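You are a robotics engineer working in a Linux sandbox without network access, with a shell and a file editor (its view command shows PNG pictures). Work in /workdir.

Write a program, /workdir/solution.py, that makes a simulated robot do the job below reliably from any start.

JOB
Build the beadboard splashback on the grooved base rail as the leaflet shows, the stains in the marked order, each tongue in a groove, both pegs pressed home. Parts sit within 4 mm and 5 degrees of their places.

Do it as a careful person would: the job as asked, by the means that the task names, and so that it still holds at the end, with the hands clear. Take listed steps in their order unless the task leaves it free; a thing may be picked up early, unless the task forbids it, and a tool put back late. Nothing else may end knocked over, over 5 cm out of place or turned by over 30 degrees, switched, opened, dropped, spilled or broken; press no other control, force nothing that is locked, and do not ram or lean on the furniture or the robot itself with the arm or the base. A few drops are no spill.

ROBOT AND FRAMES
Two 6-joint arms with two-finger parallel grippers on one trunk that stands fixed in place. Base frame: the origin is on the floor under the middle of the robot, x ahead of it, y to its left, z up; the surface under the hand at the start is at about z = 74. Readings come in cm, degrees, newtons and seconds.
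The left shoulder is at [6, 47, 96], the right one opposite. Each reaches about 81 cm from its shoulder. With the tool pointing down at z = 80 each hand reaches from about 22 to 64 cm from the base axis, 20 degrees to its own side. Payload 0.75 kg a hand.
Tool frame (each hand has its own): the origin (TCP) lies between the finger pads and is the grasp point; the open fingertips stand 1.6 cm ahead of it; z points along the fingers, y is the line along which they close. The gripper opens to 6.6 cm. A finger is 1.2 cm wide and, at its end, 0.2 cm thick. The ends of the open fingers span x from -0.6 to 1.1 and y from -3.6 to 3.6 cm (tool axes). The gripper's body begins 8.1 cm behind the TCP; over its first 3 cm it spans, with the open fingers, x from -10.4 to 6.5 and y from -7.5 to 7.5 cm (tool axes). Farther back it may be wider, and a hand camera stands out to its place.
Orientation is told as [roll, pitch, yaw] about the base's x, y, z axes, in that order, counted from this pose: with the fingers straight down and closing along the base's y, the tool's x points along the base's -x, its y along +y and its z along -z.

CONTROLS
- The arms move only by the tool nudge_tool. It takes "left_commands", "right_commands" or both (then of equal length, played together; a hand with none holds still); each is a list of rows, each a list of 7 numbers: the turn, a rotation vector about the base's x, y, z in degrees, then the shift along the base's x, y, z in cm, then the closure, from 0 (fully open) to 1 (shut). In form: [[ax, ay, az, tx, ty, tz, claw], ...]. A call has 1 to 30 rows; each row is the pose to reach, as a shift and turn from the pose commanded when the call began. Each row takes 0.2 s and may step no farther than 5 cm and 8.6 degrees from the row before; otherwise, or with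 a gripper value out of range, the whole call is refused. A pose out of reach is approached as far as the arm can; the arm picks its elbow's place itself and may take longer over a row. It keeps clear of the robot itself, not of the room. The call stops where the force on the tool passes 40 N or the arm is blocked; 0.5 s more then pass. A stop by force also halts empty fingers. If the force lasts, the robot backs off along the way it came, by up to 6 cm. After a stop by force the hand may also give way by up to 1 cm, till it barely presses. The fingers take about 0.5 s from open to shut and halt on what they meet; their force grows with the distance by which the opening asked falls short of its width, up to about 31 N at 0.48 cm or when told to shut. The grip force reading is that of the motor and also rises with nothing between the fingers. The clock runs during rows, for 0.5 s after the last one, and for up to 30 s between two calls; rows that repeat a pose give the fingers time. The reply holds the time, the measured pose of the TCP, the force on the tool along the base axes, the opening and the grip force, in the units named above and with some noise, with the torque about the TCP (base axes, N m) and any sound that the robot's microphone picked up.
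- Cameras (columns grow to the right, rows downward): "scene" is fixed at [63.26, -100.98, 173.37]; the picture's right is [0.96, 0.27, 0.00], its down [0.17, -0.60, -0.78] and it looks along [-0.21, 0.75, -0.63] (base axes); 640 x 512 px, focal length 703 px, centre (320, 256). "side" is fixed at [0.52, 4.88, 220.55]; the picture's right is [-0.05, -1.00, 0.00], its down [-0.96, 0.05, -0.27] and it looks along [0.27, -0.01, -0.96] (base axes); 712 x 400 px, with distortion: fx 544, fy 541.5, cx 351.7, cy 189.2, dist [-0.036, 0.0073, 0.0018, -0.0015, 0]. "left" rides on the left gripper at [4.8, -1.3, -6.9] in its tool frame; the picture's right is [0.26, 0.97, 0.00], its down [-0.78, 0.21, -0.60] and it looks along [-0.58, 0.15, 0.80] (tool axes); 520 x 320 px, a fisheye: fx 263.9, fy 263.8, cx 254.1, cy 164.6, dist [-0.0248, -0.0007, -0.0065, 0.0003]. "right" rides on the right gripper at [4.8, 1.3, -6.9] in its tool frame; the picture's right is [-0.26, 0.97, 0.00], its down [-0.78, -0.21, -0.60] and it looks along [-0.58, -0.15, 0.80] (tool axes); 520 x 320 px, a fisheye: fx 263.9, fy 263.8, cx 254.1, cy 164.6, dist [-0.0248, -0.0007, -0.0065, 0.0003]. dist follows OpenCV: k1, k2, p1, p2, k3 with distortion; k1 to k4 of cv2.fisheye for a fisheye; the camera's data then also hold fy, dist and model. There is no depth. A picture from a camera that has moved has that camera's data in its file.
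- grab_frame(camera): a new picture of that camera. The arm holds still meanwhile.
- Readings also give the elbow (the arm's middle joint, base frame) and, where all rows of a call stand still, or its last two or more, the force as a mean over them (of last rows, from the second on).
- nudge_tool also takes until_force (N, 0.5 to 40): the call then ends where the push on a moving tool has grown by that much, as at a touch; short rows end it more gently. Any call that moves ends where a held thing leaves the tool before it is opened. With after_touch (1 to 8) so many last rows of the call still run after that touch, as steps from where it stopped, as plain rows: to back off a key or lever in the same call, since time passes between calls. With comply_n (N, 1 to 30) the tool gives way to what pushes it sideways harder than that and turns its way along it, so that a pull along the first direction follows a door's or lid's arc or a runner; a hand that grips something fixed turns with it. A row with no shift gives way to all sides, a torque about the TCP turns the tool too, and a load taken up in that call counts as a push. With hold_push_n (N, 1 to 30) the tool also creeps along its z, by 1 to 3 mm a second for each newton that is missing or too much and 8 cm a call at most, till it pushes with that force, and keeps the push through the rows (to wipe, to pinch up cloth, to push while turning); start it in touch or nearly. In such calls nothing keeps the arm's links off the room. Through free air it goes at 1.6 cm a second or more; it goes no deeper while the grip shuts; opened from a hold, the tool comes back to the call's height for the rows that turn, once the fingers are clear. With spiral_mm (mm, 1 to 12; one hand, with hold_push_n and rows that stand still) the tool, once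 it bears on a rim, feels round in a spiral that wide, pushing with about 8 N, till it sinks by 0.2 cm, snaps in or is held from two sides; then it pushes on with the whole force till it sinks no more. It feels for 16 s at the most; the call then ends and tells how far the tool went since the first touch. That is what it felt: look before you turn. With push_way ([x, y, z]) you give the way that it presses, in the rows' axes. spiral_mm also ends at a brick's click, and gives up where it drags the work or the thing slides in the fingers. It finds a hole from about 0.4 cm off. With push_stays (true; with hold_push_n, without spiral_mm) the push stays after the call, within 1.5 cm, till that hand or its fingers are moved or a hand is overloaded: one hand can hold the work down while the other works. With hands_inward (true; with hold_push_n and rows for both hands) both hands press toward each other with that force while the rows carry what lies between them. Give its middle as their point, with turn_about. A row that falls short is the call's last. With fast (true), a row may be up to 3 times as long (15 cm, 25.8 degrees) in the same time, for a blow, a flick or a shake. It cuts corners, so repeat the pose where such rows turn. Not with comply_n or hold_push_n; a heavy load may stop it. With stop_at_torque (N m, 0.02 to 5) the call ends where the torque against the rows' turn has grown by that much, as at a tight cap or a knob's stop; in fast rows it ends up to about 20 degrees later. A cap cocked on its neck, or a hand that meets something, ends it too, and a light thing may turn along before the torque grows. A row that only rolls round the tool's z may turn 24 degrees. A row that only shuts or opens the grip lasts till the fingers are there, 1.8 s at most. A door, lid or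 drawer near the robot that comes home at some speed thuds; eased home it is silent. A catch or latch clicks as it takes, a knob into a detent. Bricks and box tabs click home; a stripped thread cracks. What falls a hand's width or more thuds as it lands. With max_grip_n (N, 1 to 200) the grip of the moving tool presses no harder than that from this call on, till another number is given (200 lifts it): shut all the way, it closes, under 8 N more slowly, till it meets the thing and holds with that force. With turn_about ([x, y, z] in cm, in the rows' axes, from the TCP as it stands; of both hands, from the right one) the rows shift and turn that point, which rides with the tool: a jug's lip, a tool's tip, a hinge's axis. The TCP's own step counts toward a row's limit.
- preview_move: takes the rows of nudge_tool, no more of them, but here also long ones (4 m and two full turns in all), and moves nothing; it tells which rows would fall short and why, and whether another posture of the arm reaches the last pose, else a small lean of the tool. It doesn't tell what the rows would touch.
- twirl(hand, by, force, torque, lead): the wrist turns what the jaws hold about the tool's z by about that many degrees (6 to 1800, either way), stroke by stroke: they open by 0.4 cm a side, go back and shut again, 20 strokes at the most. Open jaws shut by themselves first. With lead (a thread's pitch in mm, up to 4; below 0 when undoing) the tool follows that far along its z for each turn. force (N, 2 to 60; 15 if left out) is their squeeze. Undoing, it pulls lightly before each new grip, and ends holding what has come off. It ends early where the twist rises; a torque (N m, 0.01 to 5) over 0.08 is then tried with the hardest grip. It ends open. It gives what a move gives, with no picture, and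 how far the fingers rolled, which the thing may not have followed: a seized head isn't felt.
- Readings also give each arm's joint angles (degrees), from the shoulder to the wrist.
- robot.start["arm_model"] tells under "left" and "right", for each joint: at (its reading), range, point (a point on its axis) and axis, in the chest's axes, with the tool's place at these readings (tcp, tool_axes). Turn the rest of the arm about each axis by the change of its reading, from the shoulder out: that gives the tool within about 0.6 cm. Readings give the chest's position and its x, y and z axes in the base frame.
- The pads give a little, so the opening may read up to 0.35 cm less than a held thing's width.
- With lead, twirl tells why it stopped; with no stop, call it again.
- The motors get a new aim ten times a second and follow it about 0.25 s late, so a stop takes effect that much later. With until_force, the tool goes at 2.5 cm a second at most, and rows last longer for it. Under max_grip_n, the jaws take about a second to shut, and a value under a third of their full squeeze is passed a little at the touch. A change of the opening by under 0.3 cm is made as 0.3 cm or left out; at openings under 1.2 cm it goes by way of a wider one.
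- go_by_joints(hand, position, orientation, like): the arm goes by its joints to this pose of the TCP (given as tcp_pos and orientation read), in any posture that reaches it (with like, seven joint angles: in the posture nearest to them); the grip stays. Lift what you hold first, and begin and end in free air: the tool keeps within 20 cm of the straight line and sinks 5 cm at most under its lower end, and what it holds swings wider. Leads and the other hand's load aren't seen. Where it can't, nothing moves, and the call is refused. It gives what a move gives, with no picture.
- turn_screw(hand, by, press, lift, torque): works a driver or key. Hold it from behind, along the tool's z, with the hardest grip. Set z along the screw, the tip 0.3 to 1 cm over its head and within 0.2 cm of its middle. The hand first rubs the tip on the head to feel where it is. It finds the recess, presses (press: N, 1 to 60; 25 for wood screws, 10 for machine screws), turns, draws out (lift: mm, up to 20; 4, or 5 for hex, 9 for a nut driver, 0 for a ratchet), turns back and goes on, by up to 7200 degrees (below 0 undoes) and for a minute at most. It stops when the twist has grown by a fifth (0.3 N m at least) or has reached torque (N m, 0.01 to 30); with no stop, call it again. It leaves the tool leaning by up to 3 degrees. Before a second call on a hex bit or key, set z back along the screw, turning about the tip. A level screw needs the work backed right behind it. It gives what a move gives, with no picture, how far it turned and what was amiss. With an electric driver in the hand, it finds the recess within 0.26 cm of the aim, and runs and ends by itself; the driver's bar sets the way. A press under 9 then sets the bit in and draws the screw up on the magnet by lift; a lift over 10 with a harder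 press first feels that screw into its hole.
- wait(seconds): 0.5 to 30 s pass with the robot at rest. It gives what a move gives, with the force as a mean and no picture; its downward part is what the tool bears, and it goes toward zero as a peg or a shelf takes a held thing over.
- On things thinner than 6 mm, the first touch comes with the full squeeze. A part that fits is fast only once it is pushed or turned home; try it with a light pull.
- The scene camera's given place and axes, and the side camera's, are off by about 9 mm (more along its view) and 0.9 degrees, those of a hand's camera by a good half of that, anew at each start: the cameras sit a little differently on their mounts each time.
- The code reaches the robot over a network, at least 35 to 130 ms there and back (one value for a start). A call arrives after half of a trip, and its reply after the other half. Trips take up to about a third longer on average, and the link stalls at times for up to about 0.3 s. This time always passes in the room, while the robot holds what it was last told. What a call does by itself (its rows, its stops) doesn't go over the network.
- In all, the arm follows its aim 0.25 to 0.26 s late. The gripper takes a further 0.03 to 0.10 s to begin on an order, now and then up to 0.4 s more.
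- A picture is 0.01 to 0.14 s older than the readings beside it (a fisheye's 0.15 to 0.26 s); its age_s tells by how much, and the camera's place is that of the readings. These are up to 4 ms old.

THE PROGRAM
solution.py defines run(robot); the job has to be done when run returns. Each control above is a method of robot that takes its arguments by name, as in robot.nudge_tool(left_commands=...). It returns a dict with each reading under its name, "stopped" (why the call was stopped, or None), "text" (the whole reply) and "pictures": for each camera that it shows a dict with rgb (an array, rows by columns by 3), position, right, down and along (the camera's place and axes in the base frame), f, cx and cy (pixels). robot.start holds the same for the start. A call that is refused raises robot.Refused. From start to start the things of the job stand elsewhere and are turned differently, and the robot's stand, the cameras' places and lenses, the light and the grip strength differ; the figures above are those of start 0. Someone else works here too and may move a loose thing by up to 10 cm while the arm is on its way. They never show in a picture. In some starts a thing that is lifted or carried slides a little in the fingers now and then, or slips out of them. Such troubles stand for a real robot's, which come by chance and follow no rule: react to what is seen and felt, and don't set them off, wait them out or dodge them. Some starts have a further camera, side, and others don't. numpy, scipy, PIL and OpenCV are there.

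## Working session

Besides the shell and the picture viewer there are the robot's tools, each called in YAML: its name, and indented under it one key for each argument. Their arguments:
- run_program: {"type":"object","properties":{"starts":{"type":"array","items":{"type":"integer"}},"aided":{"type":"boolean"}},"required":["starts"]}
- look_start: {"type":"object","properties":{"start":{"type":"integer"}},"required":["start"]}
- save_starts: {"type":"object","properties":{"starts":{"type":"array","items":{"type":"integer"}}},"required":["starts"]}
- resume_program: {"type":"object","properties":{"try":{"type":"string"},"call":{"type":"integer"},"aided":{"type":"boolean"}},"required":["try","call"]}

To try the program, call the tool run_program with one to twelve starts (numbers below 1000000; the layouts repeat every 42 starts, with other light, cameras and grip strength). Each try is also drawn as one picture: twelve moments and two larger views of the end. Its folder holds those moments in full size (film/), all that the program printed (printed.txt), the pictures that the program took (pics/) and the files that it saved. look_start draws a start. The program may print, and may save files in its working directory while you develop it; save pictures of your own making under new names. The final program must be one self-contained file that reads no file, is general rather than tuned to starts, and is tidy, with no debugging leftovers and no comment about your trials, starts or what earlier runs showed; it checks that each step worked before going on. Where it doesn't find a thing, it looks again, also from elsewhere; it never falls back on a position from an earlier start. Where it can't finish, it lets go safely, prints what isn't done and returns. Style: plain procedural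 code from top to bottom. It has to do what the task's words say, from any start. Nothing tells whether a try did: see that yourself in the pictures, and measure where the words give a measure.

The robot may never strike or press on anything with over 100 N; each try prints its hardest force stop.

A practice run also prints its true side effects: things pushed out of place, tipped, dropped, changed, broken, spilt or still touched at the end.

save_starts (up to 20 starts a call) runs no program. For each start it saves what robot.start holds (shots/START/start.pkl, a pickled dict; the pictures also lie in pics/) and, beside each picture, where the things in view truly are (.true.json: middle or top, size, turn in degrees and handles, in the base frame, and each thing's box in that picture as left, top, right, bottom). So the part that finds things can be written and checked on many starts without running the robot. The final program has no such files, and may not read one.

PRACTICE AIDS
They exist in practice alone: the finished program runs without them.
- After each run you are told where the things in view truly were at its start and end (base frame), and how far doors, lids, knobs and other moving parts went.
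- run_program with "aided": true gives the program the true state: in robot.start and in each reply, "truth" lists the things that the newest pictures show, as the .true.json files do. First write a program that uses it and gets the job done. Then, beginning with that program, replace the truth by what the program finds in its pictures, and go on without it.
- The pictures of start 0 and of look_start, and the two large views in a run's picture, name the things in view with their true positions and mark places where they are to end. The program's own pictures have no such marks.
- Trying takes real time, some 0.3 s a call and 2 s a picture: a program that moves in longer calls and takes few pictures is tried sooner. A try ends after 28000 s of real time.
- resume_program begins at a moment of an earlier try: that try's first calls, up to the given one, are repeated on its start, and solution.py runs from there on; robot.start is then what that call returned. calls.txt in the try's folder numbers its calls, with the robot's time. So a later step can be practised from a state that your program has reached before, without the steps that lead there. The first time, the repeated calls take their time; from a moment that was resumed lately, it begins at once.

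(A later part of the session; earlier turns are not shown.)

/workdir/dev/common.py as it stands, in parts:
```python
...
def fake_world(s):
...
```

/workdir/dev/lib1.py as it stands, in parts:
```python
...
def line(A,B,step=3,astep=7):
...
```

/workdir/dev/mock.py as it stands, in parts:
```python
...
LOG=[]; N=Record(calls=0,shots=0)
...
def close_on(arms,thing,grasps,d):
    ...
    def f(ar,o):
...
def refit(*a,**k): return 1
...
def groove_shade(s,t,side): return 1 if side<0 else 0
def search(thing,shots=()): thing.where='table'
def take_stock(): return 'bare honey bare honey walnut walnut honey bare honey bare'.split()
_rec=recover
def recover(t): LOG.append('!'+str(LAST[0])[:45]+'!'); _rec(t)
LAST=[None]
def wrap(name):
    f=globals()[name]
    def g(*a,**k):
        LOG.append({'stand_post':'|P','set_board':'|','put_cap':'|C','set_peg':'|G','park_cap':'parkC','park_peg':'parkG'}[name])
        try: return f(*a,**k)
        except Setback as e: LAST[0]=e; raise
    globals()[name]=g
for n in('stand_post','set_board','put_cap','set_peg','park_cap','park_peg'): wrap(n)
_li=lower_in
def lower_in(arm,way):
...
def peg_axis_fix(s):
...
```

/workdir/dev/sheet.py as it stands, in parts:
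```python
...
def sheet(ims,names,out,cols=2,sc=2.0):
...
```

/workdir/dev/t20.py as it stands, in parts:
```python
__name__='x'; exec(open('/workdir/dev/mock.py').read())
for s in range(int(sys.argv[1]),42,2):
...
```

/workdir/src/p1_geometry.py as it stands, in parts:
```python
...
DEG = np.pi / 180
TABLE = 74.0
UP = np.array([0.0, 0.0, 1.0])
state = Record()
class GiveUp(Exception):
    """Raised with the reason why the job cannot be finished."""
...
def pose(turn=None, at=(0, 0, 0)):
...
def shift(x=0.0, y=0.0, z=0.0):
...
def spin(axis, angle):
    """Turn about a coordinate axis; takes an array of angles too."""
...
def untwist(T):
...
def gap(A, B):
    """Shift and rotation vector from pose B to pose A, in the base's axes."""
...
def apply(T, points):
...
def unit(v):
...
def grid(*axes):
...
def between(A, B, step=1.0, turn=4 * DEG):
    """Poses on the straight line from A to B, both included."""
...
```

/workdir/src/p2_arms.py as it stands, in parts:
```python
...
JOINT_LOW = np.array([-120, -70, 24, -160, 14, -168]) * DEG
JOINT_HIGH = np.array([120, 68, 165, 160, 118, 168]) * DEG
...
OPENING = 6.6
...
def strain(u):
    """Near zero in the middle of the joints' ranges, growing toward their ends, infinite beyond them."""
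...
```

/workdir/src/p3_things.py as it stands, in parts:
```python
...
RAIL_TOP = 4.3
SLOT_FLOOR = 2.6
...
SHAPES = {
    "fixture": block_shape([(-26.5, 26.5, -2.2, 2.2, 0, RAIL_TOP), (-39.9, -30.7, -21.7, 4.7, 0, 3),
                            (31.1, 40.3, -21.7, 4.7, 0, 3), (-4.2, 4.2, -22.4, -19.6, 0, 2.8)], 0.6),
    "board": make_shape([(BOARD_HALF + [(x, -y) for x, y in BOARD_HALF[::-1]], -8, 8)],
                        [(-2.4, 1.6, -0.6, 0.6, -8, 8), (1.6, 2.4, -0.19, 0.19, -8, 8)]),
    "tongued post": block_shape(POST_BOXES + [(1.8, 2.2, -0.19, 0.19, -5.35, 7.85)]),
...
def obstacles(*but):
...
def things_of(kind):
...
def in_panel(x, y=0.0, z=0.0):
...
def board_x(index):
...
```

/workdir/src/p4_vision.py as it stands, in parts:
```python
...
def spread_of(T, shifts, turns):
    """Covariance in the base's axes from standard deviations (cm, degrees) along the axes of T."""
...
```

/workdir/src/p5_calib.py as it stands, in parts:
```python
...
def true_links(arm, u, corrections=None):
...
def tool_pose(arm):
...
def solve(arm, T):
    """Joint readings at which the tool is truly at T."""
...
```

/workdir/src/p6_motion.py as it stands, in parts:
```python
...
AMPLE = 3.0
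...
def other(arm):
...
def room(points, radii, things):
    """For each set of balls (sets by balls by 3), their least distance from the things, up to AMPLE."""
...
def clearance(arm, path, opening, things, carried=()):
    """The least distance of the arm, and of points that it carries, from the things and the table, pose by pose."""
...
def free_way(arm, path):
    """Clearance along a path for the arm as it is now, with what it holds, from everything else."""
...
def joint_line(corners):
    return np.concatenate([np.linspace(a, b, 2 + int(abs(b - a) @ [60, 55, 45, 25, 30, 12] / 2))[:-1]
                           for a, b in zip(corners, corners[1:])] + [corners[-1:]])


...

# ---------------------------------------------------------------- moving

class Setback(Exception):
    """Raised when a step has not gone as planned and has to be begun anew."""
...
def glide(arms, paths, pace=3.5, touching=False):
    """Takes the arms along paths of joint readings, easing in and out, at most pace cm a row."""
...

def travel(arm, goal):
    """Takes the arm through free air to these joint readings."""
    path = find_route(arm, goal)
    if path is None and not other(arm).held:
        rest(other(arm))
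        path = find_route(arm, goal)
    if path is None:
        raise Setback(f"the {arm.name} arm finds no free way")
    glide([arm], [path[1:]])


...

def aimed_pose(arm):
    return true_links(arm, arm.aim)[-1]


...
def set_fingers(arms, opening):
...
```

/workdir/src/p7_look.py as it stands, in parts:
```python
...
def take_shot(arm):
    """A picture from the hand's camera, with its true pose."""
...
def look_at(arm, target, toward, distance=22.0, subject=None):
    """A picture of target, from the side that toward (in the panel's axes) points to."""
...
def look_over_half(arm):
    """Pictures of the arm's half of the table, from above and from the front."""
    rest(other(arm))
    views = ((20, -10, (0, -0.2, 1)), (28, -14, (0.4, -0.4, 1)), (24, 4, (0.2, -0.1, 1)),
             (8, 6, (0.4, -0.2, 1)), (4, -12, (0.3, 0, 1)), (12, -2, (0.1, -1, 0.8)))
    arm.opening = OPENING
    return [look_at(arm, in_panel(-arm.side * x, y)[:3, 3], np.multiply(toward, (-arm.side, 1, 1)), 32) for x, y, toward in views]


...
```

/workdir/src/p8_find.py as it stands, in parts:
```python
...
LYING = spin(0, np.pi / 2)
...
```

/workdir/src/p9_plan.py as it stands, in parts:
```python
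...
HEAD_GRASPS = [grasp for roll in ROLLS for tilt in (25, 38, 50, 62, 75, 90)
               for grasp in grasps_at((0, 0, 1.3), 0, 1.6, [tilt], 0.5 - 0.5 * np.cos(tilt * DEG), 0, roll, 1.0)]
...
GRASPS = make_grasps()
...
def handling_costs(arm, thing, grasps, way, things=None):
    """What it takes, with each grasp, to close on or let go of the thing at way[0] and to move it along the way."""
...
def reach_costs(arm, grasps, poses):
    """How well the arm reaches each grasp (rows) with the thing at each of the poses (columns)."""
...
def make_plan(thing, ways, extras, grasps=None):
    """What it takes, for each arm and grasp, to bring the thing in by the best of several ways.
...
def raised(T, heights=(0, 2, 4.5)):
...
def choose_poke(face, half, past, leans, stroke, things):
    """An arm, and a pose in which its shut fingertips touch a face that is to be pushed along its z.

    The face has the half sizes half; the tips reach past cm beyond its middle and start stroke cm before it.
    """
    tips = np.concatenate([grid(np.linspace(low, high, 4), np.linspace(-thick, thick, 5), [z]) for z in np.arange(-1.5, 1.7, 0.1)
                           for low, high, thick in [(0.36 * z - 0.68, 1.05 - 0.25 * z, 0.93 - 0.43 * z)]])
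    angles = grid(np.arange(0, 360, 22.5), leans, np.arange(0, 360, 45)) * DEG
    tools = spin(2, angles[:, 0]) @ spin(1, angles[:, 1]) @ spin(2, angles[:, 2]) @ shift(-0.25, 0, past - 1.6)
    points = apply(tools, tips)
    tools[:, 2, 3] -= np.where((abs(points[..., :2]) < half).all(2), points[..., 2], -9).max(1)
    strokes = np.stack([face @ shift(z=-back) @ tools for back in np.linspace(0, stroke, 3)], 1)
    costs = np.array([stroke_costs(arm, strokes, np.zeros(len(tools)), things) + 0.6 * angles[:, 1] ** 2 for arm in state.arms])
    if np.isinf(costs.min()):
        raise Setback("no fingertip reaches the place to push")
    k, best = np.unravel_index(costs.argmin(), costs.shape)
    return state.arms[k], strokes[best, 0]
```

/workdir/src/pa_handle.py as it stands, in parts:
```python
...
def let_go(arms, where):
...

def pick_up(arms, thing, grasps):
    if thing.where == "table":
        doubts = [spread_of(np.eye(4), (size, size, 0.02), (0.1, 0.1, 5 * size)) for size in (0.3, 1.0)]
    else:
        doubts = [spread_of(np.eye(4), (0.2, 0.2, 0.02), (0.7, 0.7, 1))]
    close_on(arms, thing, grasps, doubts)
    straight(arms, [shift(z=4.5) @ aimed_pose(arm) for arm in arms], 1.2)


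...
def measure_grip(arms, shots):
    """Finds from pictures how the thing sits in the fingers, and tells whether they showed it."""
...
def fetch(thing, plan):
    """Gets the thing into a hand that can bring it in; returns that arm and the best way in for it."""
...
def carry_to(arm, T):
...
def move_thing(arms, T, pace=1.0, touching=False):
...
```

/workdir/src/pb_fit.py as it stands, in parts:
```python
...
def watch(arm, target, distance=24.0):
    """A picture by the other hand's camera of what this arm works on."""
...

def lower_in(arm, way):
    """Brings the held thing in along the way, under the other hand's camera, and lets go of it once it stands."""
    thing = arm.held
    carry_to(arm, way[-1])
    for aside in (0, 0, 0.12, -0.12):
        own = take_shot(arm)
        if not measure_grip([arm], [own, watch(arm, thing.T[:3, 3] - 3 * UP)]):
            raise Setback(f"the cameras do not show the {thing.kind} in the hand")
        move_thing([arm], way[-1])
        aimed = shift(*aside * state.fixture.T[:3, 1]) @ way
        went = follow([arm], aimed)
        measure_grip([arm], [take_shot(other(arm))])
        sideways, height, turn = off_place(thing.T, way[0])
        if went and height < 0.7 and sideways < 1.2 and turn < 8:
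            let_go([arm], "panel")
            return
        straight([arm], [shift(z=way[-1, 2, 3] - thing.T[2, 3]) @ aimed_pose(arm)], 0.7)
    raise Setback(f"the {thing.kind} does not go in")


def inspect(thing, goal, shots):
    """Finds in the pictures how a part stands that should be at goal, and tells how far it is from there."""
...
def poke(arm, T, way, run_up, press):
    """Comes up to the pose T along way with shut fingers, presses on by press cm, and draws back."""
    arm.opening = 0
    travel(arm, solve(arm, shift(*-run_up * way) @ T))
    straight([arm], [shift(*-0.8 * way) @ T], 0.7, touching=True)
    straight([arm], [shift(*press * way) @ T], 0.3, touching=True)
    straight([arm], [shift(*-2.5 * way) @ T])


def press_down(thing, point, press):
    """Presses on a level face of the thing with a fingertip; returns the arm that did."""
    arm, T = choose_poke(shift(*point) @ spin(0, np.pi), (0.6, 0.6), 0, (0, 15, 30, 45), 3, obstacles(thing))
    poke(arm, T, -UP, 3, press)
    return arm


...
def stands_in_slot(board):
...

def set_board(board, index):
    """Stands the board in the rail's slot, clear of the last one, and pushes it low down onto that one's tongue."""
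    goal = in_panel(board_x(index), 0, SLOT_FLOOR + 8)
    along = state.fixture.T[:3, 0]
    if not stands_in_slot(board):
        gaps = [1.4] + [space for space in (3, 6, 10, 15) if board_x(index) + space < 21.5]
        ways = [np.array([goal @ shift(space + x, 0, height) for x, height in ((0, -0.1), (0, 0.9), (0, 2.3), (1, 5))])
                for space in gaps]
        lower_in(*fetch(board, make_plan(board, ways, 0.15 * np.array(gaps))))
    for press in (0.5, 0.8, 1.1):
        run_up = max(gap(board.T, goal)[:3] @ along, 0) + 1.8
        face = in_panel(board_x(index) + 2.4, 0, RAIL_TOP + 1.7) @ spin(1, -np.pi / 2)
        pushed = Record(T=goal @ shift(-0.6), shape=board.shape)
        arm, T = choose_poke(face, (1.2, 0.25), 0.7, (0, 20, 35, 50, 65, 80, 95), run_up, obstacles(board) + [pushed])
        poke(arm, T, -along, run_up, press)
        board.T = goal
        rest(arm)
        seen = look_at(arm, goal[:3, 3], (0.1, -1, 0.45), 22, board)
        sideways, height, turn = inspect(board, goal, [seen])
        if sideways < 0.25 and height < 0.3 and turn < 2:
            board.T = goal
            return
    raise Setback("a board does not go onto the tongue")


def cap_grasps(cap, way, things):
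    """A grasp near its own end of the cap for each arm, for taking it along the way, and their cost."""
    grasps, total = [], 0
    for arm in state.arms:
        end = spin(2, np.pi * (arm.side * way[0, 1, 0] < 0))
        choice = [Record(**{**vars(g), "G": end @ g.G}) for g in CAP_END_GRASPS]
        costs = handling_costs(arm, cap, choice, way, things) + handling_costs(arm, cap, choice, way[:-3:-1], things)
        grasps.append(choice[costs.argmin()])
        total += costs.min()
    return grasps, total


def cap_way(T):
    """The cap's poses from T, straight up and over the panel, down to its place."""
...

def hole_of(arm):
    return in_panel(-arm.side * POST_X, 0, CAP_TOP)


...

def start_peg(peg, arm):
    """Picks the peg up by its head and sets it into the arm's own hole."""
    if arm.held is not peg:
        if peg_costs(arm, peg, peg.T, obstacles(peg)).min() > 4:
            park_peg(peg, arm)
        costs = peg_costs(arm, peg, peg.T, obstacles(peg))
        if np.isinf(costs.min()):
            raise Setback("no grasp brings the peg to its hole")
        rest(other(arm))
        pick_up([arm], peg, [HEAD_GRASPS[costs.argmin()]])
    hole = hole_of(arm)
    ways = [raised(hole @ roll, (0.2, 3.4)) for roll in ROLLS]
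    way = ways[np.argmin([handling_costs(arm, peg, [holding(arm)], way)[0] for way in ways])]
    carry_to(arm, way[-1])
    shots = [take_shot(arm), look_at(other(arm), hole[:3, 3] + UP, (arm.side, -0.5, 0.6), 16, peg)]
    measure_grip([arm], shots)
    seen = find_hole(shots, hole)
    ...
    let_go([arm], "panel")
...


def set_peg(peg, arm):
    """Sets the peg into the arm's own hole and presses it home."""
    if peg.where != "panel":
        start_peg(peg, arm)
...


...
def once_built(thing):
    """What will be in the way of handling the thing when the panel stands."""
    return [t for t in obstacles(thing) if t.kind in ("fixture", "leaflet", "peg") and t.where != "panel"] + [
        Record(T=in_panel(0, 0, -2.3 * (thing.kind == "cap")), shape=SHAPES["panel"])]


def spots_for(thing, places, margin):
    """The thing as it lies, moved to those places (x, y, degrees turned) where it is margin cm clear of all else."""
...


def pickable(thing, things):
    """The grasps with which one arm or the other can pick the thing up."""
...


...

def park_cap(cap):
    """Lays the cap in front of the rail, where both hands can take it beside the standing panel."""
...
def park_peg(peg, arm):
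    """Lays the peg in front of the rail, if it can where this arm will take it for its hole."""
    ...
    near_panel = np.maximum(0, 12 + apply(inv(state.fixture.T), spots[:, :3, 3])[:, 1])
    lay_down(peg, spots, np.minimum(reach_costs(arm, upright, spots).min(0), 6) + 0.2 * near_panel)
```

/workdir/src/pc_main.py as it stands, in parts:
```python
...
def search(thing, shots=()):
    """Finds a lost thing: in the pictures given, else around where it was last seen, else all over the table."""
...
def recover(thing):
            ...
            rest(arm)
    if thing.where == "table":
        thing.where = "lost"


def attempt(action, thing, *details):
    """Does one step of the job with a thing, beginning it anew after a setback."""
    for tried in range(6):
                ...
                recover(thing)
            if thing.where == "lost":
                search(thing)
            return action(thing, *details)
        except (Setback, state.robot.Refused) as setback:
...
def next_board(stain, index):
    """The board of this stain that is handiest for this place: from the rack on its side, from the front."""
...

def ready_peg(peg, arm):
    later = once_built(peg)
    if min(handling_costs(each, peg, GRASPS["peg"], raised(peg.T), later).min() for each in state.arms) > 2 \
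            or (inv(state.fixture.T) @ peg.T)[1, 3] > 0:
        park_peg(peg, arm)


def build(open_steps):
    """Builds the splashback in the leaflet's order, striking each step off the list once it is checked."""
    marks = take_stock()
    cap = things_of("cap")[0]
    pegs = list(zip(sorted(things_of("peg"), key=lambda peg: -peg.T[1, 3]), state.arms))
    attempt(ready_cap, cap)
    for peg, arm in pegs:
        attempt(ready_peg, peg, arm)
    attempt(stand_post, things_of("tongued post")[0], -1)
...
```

```bash
cd /workdir; python3 - <<'E'
def sub(f,a,b,n=1):
    s=open(f).read(); assert a in s,(f,a); open(f,'w').write(s.replace(a,b) if n==0 else s.replace(a,b,n))
s=open('src/pb_fit.py').read()
a=s.index('def pickable'); b=s.index('def park_cap')
s=s[:a]+'''def pick_costs(thing, things):
    return np.array([handling_costs(arm, thing, GRASPS[thing.kind], raised(thing.T), things) for arm in state.arms])


def lay_down(thing, spots, costs):
    """Moves a thing that lies on the table to the best of these spots."""
    picks = pick_costs(thing, obstacles(thing))
    chosen = np.unique([k for row in picks for k in np.argsort(row)[:30] if np.isfinite(row[k])])
    if not len(chosen) or not len(spots):
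        raise Setback(f"the {thing.kind} cannot be laid ready")
    grasps = [GRASPS[thing.kind][k] for k in chosen]
    moves = [row[chosen, None] + reach_costs(arm, grasps, spots) for arm, row in zip(state.arms, picks)]
    best = np.argsort(costs + np.min(moves, (0, 1)))[:25]
    arm, way = fetch(thing, make_plan(thing, [raised(shift(z=0.1) @ T) for T in spots[best]], costs[best], grasps))
    carry_to(arm, way[-1])
    move_thing([arm], way[0], 0.7, touching=True)
    let_go([arm], "table")
    thing.T = shift(z=-0.1) @ way[0]
    if refit([take_shot(arm)], thing, lying_doubts(thing)) < 0.5:
        raise Setback(f"the {thing.kind} is not where it was laid")


'''+s[b:]
s+='''def sweeps_for(peg):
    """Ways of an upright board that shift the peg toward where a hand can take it, and how poor each outcome is.

    Close by the rail the board's tongue ploughs the peg away from it; elsewhere the board's face pushes it.
    """
    x, y, _ = apply(inv(state.fixture.T), apply(peg.T, [0, 0, 0.5]))
    strokes = []
    if abs(y) < 5.4 and abs(x) < 26:
        for way, slant in grid((-1, 1), (35, 45)):
            blade = spin(2, np.arctan2(-np.sign(y) * np.sin(slant * DEG), way * np.cos(slant * DEG))) @ shift(-2.4)
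            ends = [shift(x + way * along, 2.55 * np.sign(y)) @ blade for along in (-3.3, 7.5)]
            strokes.append((*ends, (x + 3 * way, 7 * np.sign(y)), -3))
    for heading, length, aside, flip in grid(np.arange(0, 360, 20) * DEG, (4, 8), (-1, 0, 1), (-0.5, 0.5)):
        frame = shift(x, y) @ spin(2, heading)
        ends = [frame @ shift(along, aside) @ spin(2, flip * np.pi) for along in (-3.8, length - 1.6)]
        strokes.append((*ends, apply(frame, [length, 0, 0])[:2], 0.5 * abs(aside)))
    ways, costs = [], []
    for start, end, (x, y), cost in strokes:
        start, end = (in_panel(0, 0, 8.35) @ T for T in (start, end))
        way = np.array([shift(z=5.5) @ end, end, start, shift(z=5.5) @ start])
        swept = apply(between(start, end, 2), SHAPES["board"].skin)
        if room(swept, np.zeros(swept.shape[1]), [t for t in obstacles(peg) if t.where != "hand"]).min() > 0.1:
            spot = in_panel(x, y, 0.8)[:3, 3]
            far = min(norm((spot - arm.shoulder)[:2]) for arm in state.arms)
            free = 3 + room(spot[None, None], np.array([3.0]), [t for t in obstacles(peg) if t.where != "hand"])[0]
            ways.append(way)
            costs.append(cost + 0.6 * max(far - 60, 0) + 1.2 * max(5.5 - free, 0) + 3 * max(-22 - y, 0))
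    best = np.argsort(costs)[:16]
    return [ways[k] for k in best], np.array(costs)[best] - min(costs)


def sweep_peg(board, peg):
    """Sweeps a peg that no hand can take with a board's lower end, stroke by stroke, till one can."""
    for _ in range(7):
        if pick_costs(peg, [t for t in obstacles(peg) if t.where != "hand"]).min() < 4:
            return
        arm, way = fetch(board, make_plan(board, *sweeps_for(peg)))
        hold_over(arm, way)
        for T in way[-2::-1]:
            move_thing([arm], T, 0.5, touching=True)
        peg.T, peg.where = way[1], "lost"
        search(peg)
    raise GiveUp("a peg lies where no hand can take it")


def rack_again(board, slot):
    lower_in(*fetch(board, make_plan(board, [raised(slot, (0, 1.7, 3.1, 5))], [0])))
    board.T, board.where = slot, "rack"


'''
s=s.replace('''def lower_in(arm, way):''','''def hold_over(arm, way):
    """Takes the held thing to the start of its way in, once both cameras have shown how it sits in the fingers."""
    carry_to(arm, way[-1])
    own = take_shot(arm)
    if not measure_grip([arm], [own, watch(arm, arm.held.T[:3, 3] - 3 * UP)]):
        raise Setback(f"the cameras do not show the {arm.held.kind} in the hand")
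    move_thing([arm], way[-1])


def lower_in(arm, way):''')
s=s.replace('''    carry_to(arm, way[-1])
    for aside in (0, 0, 0.12, -0.12):
        own = take_shot(arm)
        if not measure_grip([arm], [own, watch(arm, thing.T[:3, 3] - 3 * UP)]):
            raise Setback(f"the cameras do not show the {thing.kind} in the hand")
        move_thing([arm], way[-1])
''','''    for aside in (0, 0, 0.12, -0.12):
        hold_over(arm, way)
''')
open('src/pb_fit.py','w').write(s)
sub('src/pa_handle.py','''    if thing.where == "table":
        doubts = [spread_of(np.eye(4), (size, size, 0.02), (0.1, 0.1, 5 * size)) for size in (0.3, 1.0)]
    else:
        doubts = [spread_of(np.eye(4), (0.2, 0.2, 0.02), (0.7, 0.7, 1))]
    close_on(arms, thing, grasps, doubts)
''','''    standing = [spread_of(np.eye(4), (0.2, 0.2, 0.02), (0.7, 0.7, 1))]
    close_on(arms, thing, grasps, lying_doubts(thing) if thing.where == "table" else standing)
''')
sub('src/pa_handle.py','''def pick_up(''','''def lying_doubts(thing):
    """How a thing may lie on the table otherwise than thought: a little, or having been shifted."""
    turns = (3, 3, 10) if thing.kind == "peg" else (0.1, 0.1, 3)
    return [spread_of(np.eye(4), (size, size, 0.02), np.multiply(turns, (1, 1, size + 0.3))) for size in (0.3, 1.0)]


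def pick_up(''')
sub('src/p7_look.py','''    arm.opening = OPENING
    return [look''','''    return [look''')
sub('src/pc_main.py','''            if thing.where == "lost":
                search(thing)
            return action''','''            for lost in [each for each in state.things if each.where == "lost"]:
                search(lost)
            return action''')
s=open('src/pc_main.py').read()
a=s.index('def ready_peg'); b=s.index('def build')
s=s[:a]+'''def ready_peg(peg, arm):
    """Brings the peg to the front of the rail, if the standing panel would keep the hands from it."""
    if pick_costs(peg, once_built(peg)).min() < 1.5 and (inv(state.fixture.T) @ peg.T)[1, 3] < 0:
        return
    if pick_costs(peg, obstacles(peg)).min() >= 4:
        board = min((each for each in things_of("board") if each.where == "rack"),
                    key=lambda each: abs(each.T[1, 3] - 3 * peg.T[1, 3]) + 2 * each.T[0, 3])
        slot = board.T
        attempt(sweep_peg, board, peg)
        if board.where != "rack":
            attempt(rack_again, board, slot)
    park_peg(peg, arm)


'''+s[b:]
open('src/pc_main.py','w').write(s)
sub('dev/mock.py',"def search(thing,shots=()): thing.where='table'","""def search(thing,shots=()):
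    if thing.kind=='peg' and thing.T[2,3]>80:
        T=thing.T; w=N.way; d=unit(w[1,:3,3]-w[2,:3,3]); n=T[:3,1]*np.sign(T[:3,1]@d); c=T[:3,3]+1.4*n
        if n@d<.9: c=T[:3,3]-2.4*T[:3,0]+2*n
        thing.T=shift(c[0],c[1],74.8)@spin(2,np.random.uniform(0,6.28))@LYING; LOG.append(f'sw{apply(inv(state.fixture.T),c)[:2].round()}')
    thing.where='table'
_ho=hold_over
def hold_over(arm,way): N.way=way; _ho(arm,way)""")
sub('dev/mock.py',"        except Setback as e: LAST[0]=e; raise","""        except Setback as e:
            LAST[0]=e
            if os.environ.get('TB'): import traceback; traceback.print_exc(); sys.exit()
            raise""")
sub('dev/mock.py',"'park_peg':'parkG'}","'park_peg':'parkG','sweep_peg':'SW','rack_again':'RA'}")
sub('dev/mock.py',"'park_cap','park_peg')","'park_cap','park_peg','sweep_peg','rack_again')")
E
export OMP_NUM_THREADS=1 OPENBLAS_NUM_THREADS=1; (TB=1 timeout 500 python3 dev/mock.py 0  2>&1 | grep -v '\^' | tail -14 & timeout 500 python3 dev/mock.py 17 20; wait) 2>&1 | tail -30
```

```text
Traceback (most recent call last):
  File "/workdir/dev/mock.py", line 46, in g
    try: return f(*a,**k)
  File "/workdir/src/pb_fit.py", line 110, in set_board
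    rest(arm)
  File "/workdir/src/p6_motion.py", line 177, in rest
    raise Setback(f"the {arm.name} arm finds no free way")
Setback: the left arm finds no free way
17 (5, 5) OK parkG l SW l sw[-14.   7.] RA parkG l|P r l|l|l|l|r g15|l g3|r g3|r|r|l r g3|r|P l r|C lr|G parkG l l|G parkG l r 401 98 80s
20 (10, 10) FAIL [5] no fingertip reaches the place to push parkG l|P l r l|l|l|l|r l g3|l r g15 !no fingertip reaches the place to push!|!no fingertip reaches the place to push!|!no fingertip reaches the place to push!|!no fingertip reaches the place to push!|!no fingertip reaches the place to push!| 173 39 42s
```

```bash
cd /workdir; cat > dev/t21.py <<'E'
__name__='x'; exec(open('/workdir/dev/mock.py').read())
fake_world(20); B=things_of('board')
for i in range(5): B[i].T=in_panel(board_x(i),0,10.6)
board=B[4]; goal=board.T
face = in_panel(board_x(4) + 2.4, 0, RAIL_TOP + 1.7) @ spin(1, -np.pi / 2); half=(1.2,.25); past=.7
tips = np.concatenate([grid(np.linspace(low, high, 4), np.linspace(-thick, thick, 5), [z]) for z in np.arange(-1.5, 1.7, 0.1)
                           for low, high, thick in [(0.36 * z - 0.68, 1.05 - 0.25 * z, 0.93 - 0.43 * z)]])
angles = grid(np.arange(0, 360, 22.5), (0, 20, 35, 50, 65, 80, 95), np.arange(0, 360, 45)) * DEG
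tools = spin(2, angles[:, 0]) @ spin(1, angles[:, 1]) @ spin(2, angles[:, 2]) @ shift(-0.25, 0, past - 1.6)
points = apply(tools, tips)
tools[:, 2, 3] -= np.where((abs(points[..., :2]) < half).all(2), points[..., 2], -9).max(1)
pushed = Record(T=goal @ shift(-0.6), shape=board.shape)
for arm in state.arms:
  for back in (0,3,17):
    u=solve(arm,face@shift(z=-back)@tools); ok=np.isfinite(strain(u)); 
    if not ok.any(): print(arm.name,back,'none'); continue
    c=clearance(arm,u[ok],0,obstacles(board)+[pushed]); k=np.argsort(-c)[:4]; print(arm.name,back,ok.sum(),c[k],(angles[ok][k]/DEG).tolist())
E
python3 dev/t21.py
cat > dev/t22.py <<'E'
__name__='x'; exec(open('/workdir/dev/mock.py').read())
_fr=find_route
def find_route(arm,goal):
    r=_fr(arm,goal)
    if r is None:
        print(arm.name,arm.joints/DEG,goal/DEG,untwist(inv(state.fixture.T)@tool_pose(arm))[:3],tool_pose(arm)[:3,2],'other',untwist(inv(state.fixture.T)@tool_pose(other(arm)))[:3],free_way(arm,np.array([arm.joints,goal])),free_way(arm,joint_line(np.array([arm.joints,goal])))[:20]); sys.exit()
    return r
fake_world(0); peg_axis_fix(0); state.robot=R
for a in state.arms: a.want=None
for i in range(3): set_board(next_board('bare',i),i)
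E
python3 dev/t22.py
```

```text
left 0 45 [0.64 0.57 0.51 0.49] [[112.5, 80.0, 90.0], [135.0, 95.0, 225.0], [112.5, 95.0, 135.0], [135.0, 80.0, 135.0]]
left 3 16 [0.99 0.98 0.82 0.8 ] [[135.0, 95.0, 180.0], [135.0, 95.0, 0.0], [112.5, 95.0, 90.0], [112.5, 95.0, 135.0]]
left 17 none
right 0 none
right 3 9 [0.82 0.76 0.43 0.18] [[112.5, 65.0, 90.0], [112.5, 65.0, 45.0], [135.0, 35.0, 45.0], [112.5, 65.0, 180.0]]
right 17 146 [1.   0.98 0.97 0.97] [[180.0, 50.0, 90.0], [135.0, 95.0, 0.0], [157.5, 65.0, 315.0], [157.5, 65.0, 135.0]]
left [-27.77  28.    68.23 -13.59  77.01  64.51] [-54.97  52.46  69.78  55.35  68.88 -92.09] [-19.91   0.    23.14] [-0.   -0.26 -0.97] other [-10.65 -12.13  20.47] [ 3.   -6.11] [3.   2.63 2.21 1.81 1.44 1.12 0.89 0.8  0.77 0.75 0.73 0.71 0.68 0.63 0.58 0.47 0.42 0.35 0.25 0.2 ]
```

```bash
cd /workdir; python3 - <<'E'
def sub(f,a,b,n=1):
    s=open(f).read(); assert a in s,(f,a); open(f,'w').write(s.replace(a,b) if n==0 else s.replace(a,b,n))
s=open('src/p6_motion.py').read()
a=s.index('def travel'); b=s.index('def aimed_pose')
s=s[:a]+'''def resting_joints(arm):
    return np.array([-8 * arm.side, -5, 85, 0, 85, 0]) * DEG


def travel(arm, goal):
    """Takes the arm through free air to these joint readings; an empty other hand makes way if it must."""
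    if not np.isfinite(goal).all():
        raise Setback("a pose is out of reach")
    path = find_route(arm, goal)
    if path is None and not other(arm).held:
        aside = find_route(other(arm), resting_joints(other(arm)))
        if aside is not None:
            glide([other(arm)], [aside[1:]])
            path = find_route(arm, goal)
    if path is None:
        raise Setback(f"the {arm.name} arm finds no free way")
    glide([arm], [path[1:]])


def rest(arm):
    """Takes the arm up and aside."""
    if abs(arm.joints - resting_joints(arm)).max() > 3 * DEG:
        travel(arm, resting_joints(arm))


'''+s[b:]
a=s.index('def find_route'); b=s.index('# ---------------------------------------------------------------- moving')
s=s[:a]+'''def ways_out(arm, u):
    """The joint readings u, and those from which the tool is drawn back or up by a few cm with the most room."""
    tool = true_links(arm, u)[-1]
    moves = grid((-7, 0, 7), (-7, 0, 7), (0, 5, 10)) - 3 * tool[:3, 2]
    outs = solve(arm, np.array([shift(*move) @ tool for move in moves]))
    outs = outs[np.isfinite(strain(outs)) & (abs(outs - u).max(1) < 45 * DEG)]
    least = sum(free_way(arm, u + share * (outs - u)) for share in (0.25, 0.5, 1)) if len(outs) else []
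    return np.r_[[u], outs[np.argsort(least)[:-4:-1]]]


def find_route(arm, goal):
    """A short path of joint readings to goal that keeps clear of everything, or None."""
    random = np.random.default_rng(1)
    start = arm.joints
    ends = free_way(arm, np.array([start, goal]))
    if ends[1] < -0.5:
        return None
    exits, entries = ways_out(arm, start), ways_out(arm, goal)
    routes = [np.array([start, a, b, goal]) for a in exits for b in entries]
    for size in np.geomspace(0.15, 1.2, 400):
        a, b = random.choice(exits), random.choice(entries)
        vias = a + np.sort(random.uniform(-0.1, 1.1, (2, 1)), 0) * (b - a)
        vias += size * (random.normal(size=(2, 6)) * [0.3, 0.25, 0.3, 0.4, 0.4, 0.4] + [0, -0.4, 0.1, 0, 0, 0])
        routes.append(np.r_[[start, a], np.clip(vias, JOINT_LOW + 0.05, JOINT_HIGH - 0.05), [b, goal]])
    for corners in sorted(routes, key=lambda c: norm(np.diff(c, axis=0) * [3, 3, 2, 1, 1, 1], axis=1).sum()):
        path = joint_line(corners)
        steps = np.arange(len(path))
        need = np.minimum(2.2, np.minimum(ends[0] + 0.2 * steps, ends[1] + 0.2 * steps[::-1]) - 0.3)
        if all((free_way(arm, path[::skip]) >= need[::skip]).all() for skip in (5, 1)):
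            return path
    return None


'''+s[b:]
s=s.replace('''    return np.concatenate([np.linspace(a, b, 2 + int(abs(b - a) @ [60, 55, 45, 25, 30, 12] / 2))[:-1]
                           for a, b in zip(corners, corners[1:])] + [corners[-1:]])''','''    """Joint readings along straight lines through the corners, at most some 2 cm apart at the hand."""
    counts = np.ceil(abs(np.diff(corners, axis=0)) @ [60, 55, 45, 25, 30, 12] / 2).astype(int)
    return np.concatenate([np.linspace(a, b, count, endpoint=False)
                           for a, b, count in zip(corners, corners[1:], counts)] + [corners[-1:], corners[-1:]])''')
open('src/p6_motion.py','w').write(s)
sub('src/p9_plan.py','''    if np.isinf(costs.min()):
        raise Setback("no fingertip reaches the place to push")
    k, best = np.unravel_index(costs.argmin(), costs.shape)
    return state.arms[k], strokes[best, 0]''','''    k, best = np.unravel_index(costs.argmin(), costs.shape)
    return state.arms[k], strokes[best, 0], costs.min()''')
sub('src/p9_plan.py','"""An arm, and a pose in which its shut fingertips touch a face that is to be pushed along its z.','"""An arm, a pose in which its shut fingertips touch a face that is to be pushed along its z, and the cost.')
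sub('src/p9_plan.py','grid(np.arange(0, 360, 22.5), leans, np.arange(0, 360, 45))','grid(np.arange(0, 360, 15), leans, np.arange(0, 360, 30))')
sub('src/p9_plan.py','for back in np.linspace(0, stroke, 3)], 1)','for back in (stroke, stroke / 2, 0, -0.5)], 1)')
sub('src/p9_plan.py','strokes[best, 0], costs','strokes[best, 2], costs')
s=open('src/pb_fit.py').read()
s=s.replace('''    arm, T = choose_poke(shift(*point) @ spin(0, np.pi), (0.6, 0.6), 0, (0, 15, 30, 45), 3, obstacles(thing))
''','''    arm, T, cost = choose_poke(shift(*point) @ spin(0, np.pi), (0.6, 0.6), 0, (0, 15, 30, 45), 3, obstacles(thing))
    if np.isinf(cost):
        raise Setback(f"no fingertip reaches the {thing.kind}")
''')
a=s.index('def set_board'); b=s.index('def cap_grasps')
s=s[:a]+'''def push_board(board, goal, press):
    """Pushes a board along the slot, low on its tongue, to goal or as near as one arm reaches; returns that arm."""
    along = goal[:3, 0]
    space = max(gap(board.T, goal)[:3] @ along, 0)
    for short in np.arange(0, max(space - 1, 0.1), 2):
        end, run_up = goal @ shift(short), space - short + 1.7
        face = end @ shift(2.4, 0, RAIL_TOP - SLOT_FLOOR - 6.3) @ spin(1, -np.pi / 2)
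        pushed = Record(T=end @ shift(-1.0), shape=board.shape)
        arm, T, cost = choose_poke(face, (1.2, 0.25), 0.7, (0, 20, 35, 50, 65, 80, 95), run_up, obstacles(board) + [pushed])
        if np.isfinite(cost):
            poke(arm, T, -along, run_up, 0 if short else press)
            board.T = end
            return arm
    raise Setback("no fingertip reaches the board")


def set_board(board, index):
    """Stands the board in the rail's slot, clear of the last one, and pushes it onto that one's tongue."""
    goal = in_panel(board_x(index), 0, SLOT_FLOOR + 8)
    if not stands_in_slot(board):
        gaps = [1.4] + [space for space in (3, 6, 10, 15) if board_x(index) + space < 21.5]
        ways = [np.array([goal @ shift(space + x, 0, height) for x, height in ((0, -0.1), (0, 0.9), (0, 2.3), (1, 5))])
                for space in gaps]
        lower_in(*fetch(board, make_plan(board, ways, 0.15 * np.array(gaps))))
    for press in (0.5, 0.7, 0.9, 1.1):
        arm = push_board(board, goal, press)
        arm.opening = OPENING
        sideways, height, turn = inspect(board, goal, [look_at(arm, board.T[:3, 3], (0.1, -1, 0.45), 22, board)])
        if sideways < 0.25 and height < 0.3 and turn < 2:
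            board.T = goal
            return
    raise Setback("a board does not go onto the tongue")


'''+s[b:]
open('src/pb_fit.py','w').write(s)
sub('src/p6_motion.py','''    if ends[1] < -0.5:
        return None
''','''    if ends[1] < min(ends[0], 0) - 0.5:
        return None
''')
E
cat > dev/mockall.sh <<'E'
export OMP_NUM_THREADS=1 OPENBLAS_NUM_THREADS=1
cd /workdir; echo "$@" | tr ' ' '\n' | xargs -P2 -n1 python3 dev/mock.py 2>&1
E
chmod +x dev/mockall.sh; timeout 570 dev/mockall.sh 0 20 2 6 8 15 25 38
```

```text
0 (0, 0) OK parkG l parkG r|P r l|l|l|l !the right arm finds no free way!||r|l g3 !the right arm finds no free way!||r|r|r|l r|r|P l r|C lr|G l|G r 357 88 42s
2 (10, -10) FAIL [0] the left arm finds no free way parkC r parkG r SW r sw[ 0. -7.] RA g54 parkG !the left arm finds no free way! !the left arm finds no free way! !the left arm finds no free way! !the left arm finds no free way! !the left arm finds no free way! 51 10 16s
6 (0, 0) FAIL [0] the cap cannot be laid ready parkC !the cap cannot be laid ready! parkC !the cap cannot be laid ready! parkC !the cap cannot be laid ready! parkC !the cap cannot be laid ready! parkC !the cap cannot be laid ready! parkC 10 0 3s
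20 (10, 10) FAIL [6] the right arm finds no free way parkG l|P l r l|l|l|l|r l g3|l r g15|r !the hands find no way to pass the board!|g15 !the right arm finds no free way!|!the right arm finds no free way!|!the right arm finds no free way!|!the right arm finds no free way!| 199 45 72s
15 (0, -10) FAIL [0] the cap cannot be laid ready parkC !the cap cannot be laid ready! parkC !the cap cannot be laid ready! parkC !the cap cannot be laid ready! parkC !the cap cannot be laid ready! parkC !the cap cannot be laid ready! parkC 10 0 3s
25 (5, -10) FAIL [0] the left arm finds no free way SW l r !the left arm finds no free way! !the left arm finds no free way! !the left arm finds no free way! !the left arm finds no free way! !the left arm finds no free way! 17 3 3s
8 (5, 5) FAIL [0] the hands find no way to pass the board SW l r l sw[-11.   8.] RA r l parkG l SW r l sw[-1.  7.] sw[-9. 10.] RA !the hands find no way to pass the board! RA !the hands find no way to pass the board! RA !the hands find no way to pass the board! RA !the hands find no way to pass the board! RA !the hands find no way to pass the board! RA 103 23 74s
38 (5, 5) OK parkC l parkG l SW l sw[-9.  7.] RA parkG l|P l r l|l|l|l|r g15|l g3 !the right arm finds no free way!||r g3|r|r|l r g3 !the right arm finds no free way!||r|P l r|C lr|G l|G r 403 98 84s
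```

```bash
cd /workdir; cat > dev/t22.py <<'E'
__name__='x'; exec(open('/workdir/dev/mock.py').read())
_tr=travel
def travel(arm,goal):
    try: _tr(arm,goal)
    except Setback:
        P=inv(state.fixture.T); o=other(arm); import traceback; print([f.name for f in traceback.extract_stack()][-5:-1])
        print(arm.name,'held',bool(arm.held),bool(o.held),arm.joints/DEG,goal/DEG,(P@tool_pose(arm))[:3,3],(P@true_links(arm,goal)[-1])[:3,3],'other',o.joints/DEG,(P@tool_pose(o))[:3,3],'ends',free_way(arm,np.array([arm.joints,goal])),'o ends',free_way(o,np.array([o.joints,resting_joints(o)])),arm.width,arm.opening); sys.exit()
s=int(sys.argv[1]); fake_world(s); peg_axis_fix(s); state.robot=R
for a in state.arms: a.want=None
build(list(range(15)))
E
export OMP_NUM_THREADS=1 OPENBLAS_NUM_THREADS=1; for s in 0 2 25 20; do echo $s; done | xargs -P2 -n1 python3 dev/t22.py
cat > dev/t23.py <<'E'
__name__='x'; exec(open('/workdir/dev/mock.py').read())
ims=[]
for s in (6,15,22,26,30,41):
    fake_world(s); peg_axis_fix(s); im=np.full((260,400,3),255,np.uint8)
    for t in state.things:
        for b in t.shape.boxes:
            P=apply(inv(state.fixture.T)@t.T,grid(*b.T)); cv2.polylines(im,[cv2.convexHull((P[:,:2]*[4,-4]+[200,140]).astype(np.int32))],True,(0,0,255) if t.kind=='tongued post' else (0,0,0))
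    cv2.line(im,(0,140+4*11),(400,140+44),(0,200,0)); ims.append(im)
sheet(ims,(6,15,22,26,30,41),'v/m.png',3,1)
E
python3 dev/t23.py
```

```text
['g', 'set_board', 'push_board', 'poke']
right held False False [ 72.73  32.2   83.55 -64.62  52.85  29.75] [ 39.61  54.47  69.74  79.41  33.07 -60.56] [ -3.14 -13.15  19.78] [-3.94  0.05  6.65] other [-8. -5. 85.  0. 85.  0.] [-42.7   -5.84  38.32] ends [ 3.   -0.64] o ends [3. 3.] 5.8 0
['park_peg', 'lay_down', 'fetch', 'rest']
left held False False [-83.4   42.28  55.72  30.29  32.2  -76.18] [-8. -5. 85.  0. 85.  0.] [ 10.67 -40.15  24.56] [-52.71 -15.83  38.33] other [ 8. -5. 85.  0. 85.  0.] [ 30.71 -15.83  38.32] ends [ 3.   -1.39] o ends [3. 3.] 6.6 6.6
['sweep_peg', 'fetch', 'hand_over', 'rest']
left held False True [-46.79  15.9   56.98 -28.3   62.15  37.8 ] [-8. -5. 85.  0. 85.  0.] [-11.35 -16.16  45.93] [-52.7  -10.82  38.32] other [ 34.69  15.38  73.59  48.88  69.57 -74.95] [ -4.55 -14.67  37.71] ends [ 2.59 -1.38] o ends [2.29 3.  ] 3.4000000000000004 3.4000000000000004
['g', 'set_board', 'push_board', 'poke']
right held False False [ 20.85  53.2   45.3   44.94  69.3  -81.12] [  37.66   45.21   83.01  -64.03   18.68 -120.39] [21.48 -0.   16.67] [22.55 -0.76  6.46] other [-8. -5. 85.  0. 85.  0.] [-32.72 -15.85  38.34] ends [1.51 0.16] o ends [3. 3.] 3.4000000000000004 0
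```

View /workdir/v/m.png

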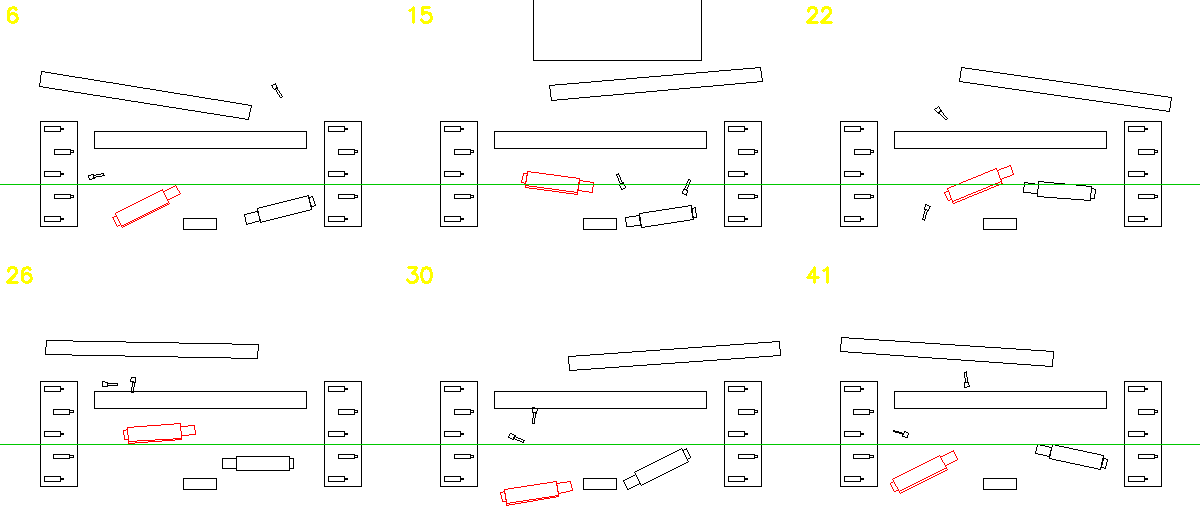

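```bash
cd /workdir; python3 - <<'E'
def sub(f,a,b,n=1):
    s=open(f).read(); assert a in s,(f,a); open(f,'w').write(s.replace(a,b) if n==0 else s.replace(a,b,n))
sub('src/p6_motion.py','[-8 * arm.side, -5, 85, 0, 85, 0]','[-18 * arm.side, -8, 85, 0, 85, 0]')
sub('src/pb_fit.py','''    arm.opening = 0
    travel(arm, solve(arm, shift(*-run_up''','''    set_fingers([arm], 0)
    travel(arm, solve(arm, shift(*-run_up''')
s=open('src/pb_fit.py').read()
a=s.index('def spots_for'); b=s.index('def pick_costs')
s=s[:a]+'''def moved_to(thing, places):
    """The poses of a lying thing when it is moved to these places (x, y, degrees turned)."""
    poses = spin(2, places[:, 2] * DEG) @ pose(thing.T[:3, :3])
    poses[:, :3, 3] = apply(state.fixture.T, np.c_[places[:, :2], np.full(len(places), thing.T[2, 3] - TABLE)])
    return poses


def room_for(thing, poses, things):
    points = apply(poses, thing.shape.skin)
    return room(points, np.zeros(points.shape[1]), things)


'''+s[b:]
a=s.index('def park_cap'); b=s.index('def sweeps_for')
s=s[:a]+'''def park_post(post, kept_free):
    """Lays a post near the table's front, clear of what is to be kept free."""
    askew = np.arctan(post.T[0, 2] / post.T[1, 2]) / DEG
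    spots = moved_to(post, grid(np.arange(-21, 22, 2), np.arange(-24, -17, 1.5), askew + np.array([-8, 0, 8])))
    least = room_for(post, spots, obstacles(post) + kept_free)
    spots, least = spots[least > 1], least[least > 1]
    lay_down(post, spots, 0.1 * norm(spots[:, :3, 3] - post.T[:3, 3], axis=1) + AMPLE - least)


def park_peg(peg, arm, kept_free=()):
    """Lays the peg in front of the rail, if it can where this arm will take it for its hole."""
    spots = moved_to(peg, grid(np.arange(-26, 27, 2), np.arange(-24, -7, 1.25), np.arange(0, 360, 30)))
    least = room_for(peg, spots, obstacles(peg) + list(kept_free))
    spots, least = spots[least > 1.3], least[least > 1.3]
    upright = [g for g in HEAD_GRASPS if g.G[1, 2] < -0.7 and abs(g.G[1, 1]) < 0.1 and g.G[2, 2] < -0.4]
    near_panel = np.maximum(0, 12 + apply(inv(state.fixture.T), spots[:, :3, 3])[:, 1])
    lay_down(peg, spots, np.minimum(reach_costs(arm, upright, spots).min(0), 4) + 0.4 * near_panel + AMPLE - least)


def park_cap(cap):
    """Lays the cap in front of the rail, where both hands can take it beside the standing panel; clears that place first."""
    askew = gap(cap_way(cap.T)[-1], cap.T)[5] / DEG
    spots = moved_to(cap, grid((-2, 0, 2), np.arange(-15, -10, 1.0), askew + np.array([-3, 0, 3])))
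    loose = [thing for thing in obstacles(cap) if thing.where == "table" and thing.kind != "leaflet"]
    in_the_way = np.array([room_for(cap, spots, [thing]) < 1.3 for thing in loose]).reshape(-1, len(spots))
    later = [thing for thing in once_built(cap) if thing.where != "table" or thing.kind == "leaflet"]
    costs = np.array([min(cap_grasps(cap, cap_way(T), later)[1], 20) for T in spots]) + 2 * in_the_way.sum(0)
    best = costs.argmin()
    kept_free = [Record(T=spots[best], shape=cap.shape)]
    for thing in [thing for thing, blocks in zip(loose, in_the_way[:, best]) if blocks]:
        if thing.kind == "peg":
            attempt(park_peg, thing, arm_for(thing), kept_free)
        else:
            attempt(park_post, thing, kept_free)
    free = room_for(cap, spots, obstacles(cap)) > 0.7
    lay_down(cap, spots[free], costs[free])


'''+s[b:]
s=s.replace('''[
        Record(T=in_panel(0, 0, -2.3 * (thing.kind == "cap")), shape=SHAPES["panel"])]''','''[
        Record(T=in_panel(0, 0, -2.3 * (thing.kind == "cap")), shape=SHAPES["panel"], kind="panel", where="panel")]''')
s=s.replace('''def hole_of(arm):''','''def arm_for(peg):
    return state.arms[things_of("peg")[1] is peg]


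def hole_of(arm):''')
s=s.replace('def start_peg(peg, arm):\n    """Picks the peg up by its head and sets it into the arm\'s own hole."""\n','def start_peg(peg, arm):\n    """Picks the peg up by its head and sets it into the arm\'s own hole."""\n')
s=s.replace('def set_peg(peg, arm):\n    """Sets the peg into the arm\'s own hole and presses it home."""\n','def set_peg(peg):\n    """Sets the peg into its hole and presses it home."""\n    arm = arm_for(peg)\n')
s=s.replace('park_peg(peg, arm)\n','park_peg(peg)\n').replace('def park_peg(peg, arm, kept_free=()):\n    """Lays the peg in front of the rail, if it can where this arm will take it for its hole."""','def park_peg(peg, kept_free=()):\n    """Lays the peg in front of the rail, if it can where the arm on its hole\'s side will take it."""')
s=s.replace('reach_costs(arm, upright, spots)','reach_costs(arm_for(peg), upright, spots)')
s=s.replace('''        if thing.kind == "peg":
            attempt(park_peg, thing, arm_for(thing), kept_free)
        else:
            attempt(park_post, thing, kept_free)
''','''        attempt(park_peg if thing.kind == "peg" else park_post, thing, kept_free)
''')
open('src/pb_fit.py','w').write(s)
s=open('src/pc_main.py').read()
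s=s.replace('def ready_peg(peg, arm):','def ready_peg(peg):').replace('park_peg(peg, arm)','park_peg(peg)')
s=s.replace('''    pegs = list(zip(sorted(things_of("peg"), key=lambda peg: -peg.T[1, 3]), state.arms))
''','''    state.things.sort(key=lambda thing: -thing.T[1, 3])
''').replace('''    for peg, arm in pegs:
        attempt(ready_peg, peg, arm)''','''    for peg in things_of("peg"):
        attempt(ready_peg, peg)''').replace('''    for peg, arm in pegs:
        attempt(set_peg, peg, arm)''','''    for peg in things_of("peg"):
        attempt(set_peg, peg)''')
open('src/pc_main.py','w').write(s)
sub('dev/mock.py',"'sweep_peg':'SW'","'park_post':'parkP','sweep_peg':'SW'")
sub('dev/mock.py',"'park_cap','park_peg',","'park_cap','park_post','park_peg',")
E
timeout 570 dev/mockall.sh 0 20 2 6 8 15 25 22 30 41
```

```text
0 (0, 0) OK parkG l parkG r|P r l|l|l|l|r|l g3|r|r|r|l r|r|P l r|C lr|G l|G r 361 88 46s
20 (10, 10) FAIL [6] the right arm finds no free way parkG l|P l r l|l|l|l|r l g3|l r g15|r !the hands find no way to pass the board!|g15 !the right arm finds no free way!|!the right arm finds no free way!|!the right arm finds no free way!|!the right arm finds no free way!| 210 45 60s
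6 (0, 0) OK parkC parkP l l parkG r|P r l|l|l|l|r|l g3|r|r|r|l r|r|P r l r|C lr|G l|G r 380 92 70s
2 (10, -10) FAIL [12] a pose is out of reach parkC r parkG r SW r sw[ 0. -7.] RA g54 parkG r|P r l|l g3|l g3|l r g6|r g6|l r|r|r|r|l r|r|P r l r|C parkC r !a pose is out of reach!|C parkC r !a pose is out of reach!|C parkC r !a pose is out of reach!|C parkC r !a pose is out of reach!|C parkC r !a pose is out of reach!|C parkC r 424 96 85s
15 (0, -10) OK parkC parkP l parkG r parkG r r|P r l|l|l|l r|r|l r|r|r|r|l r|r|P r l r|C lr|G l|G r 400 98 74s
8 (5, 5) FAIL [0] the hands find no way to pass the board SW l r l sw[-11.   8.] RA r l parkG l SW r l sw[-1.  7.] sw[-8. 10.] RA !the hands find no way to pass the board! RA !the hands find no way to pass the board! RA !the hands find no way to pass the board! RA !the hands find no way to pass the board! RA !the hands find no way to pass the board! RA 103 23 91s
25 (5, -10) FAIL [0] the hands find no way to pass the board SW l r sw[-4.  8.] sw[-1.  9.] RA !the hands find no way to pass the board! RA !the hands find no way to pass the board! RA !the hands find no way to pass the board! RA !the hands find no way to pass the board! RA !the hands find no way to pass the board! RA 33 7 69s
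22 (0, -5) OK parkC parkP l parkP r r parkG l|P r l|l|l|l|r|l r|r|r|r|l r|r|P r l r|C lr|G l|G r 392 96 70s
30 (5, -5) OK parkC parkP r r SW l sw[-12.  -7.] RA parkG r|P r l|l|l|l g3|r|l r|r|r|r|l r|r|P r l r|C lr|G parkG l l|G r 420 102 70s
41 (0, 10) FAIL [11] no grasp brings the grooved post to its place parkC parkP l parkP r l parkG l|P l r l|l|l|l|r g10|l|r g3|r g3|r|l r g3 !the right arm finds no free way!||r|P !no grasp brings the grooved post to its place!|P !no grasp brings the grooved post to its place!|P !no grasp brings the grooved post to its place!|P !no grasp brings the grooved post to its place!|P !no grasp brings t 311 69 120s
```

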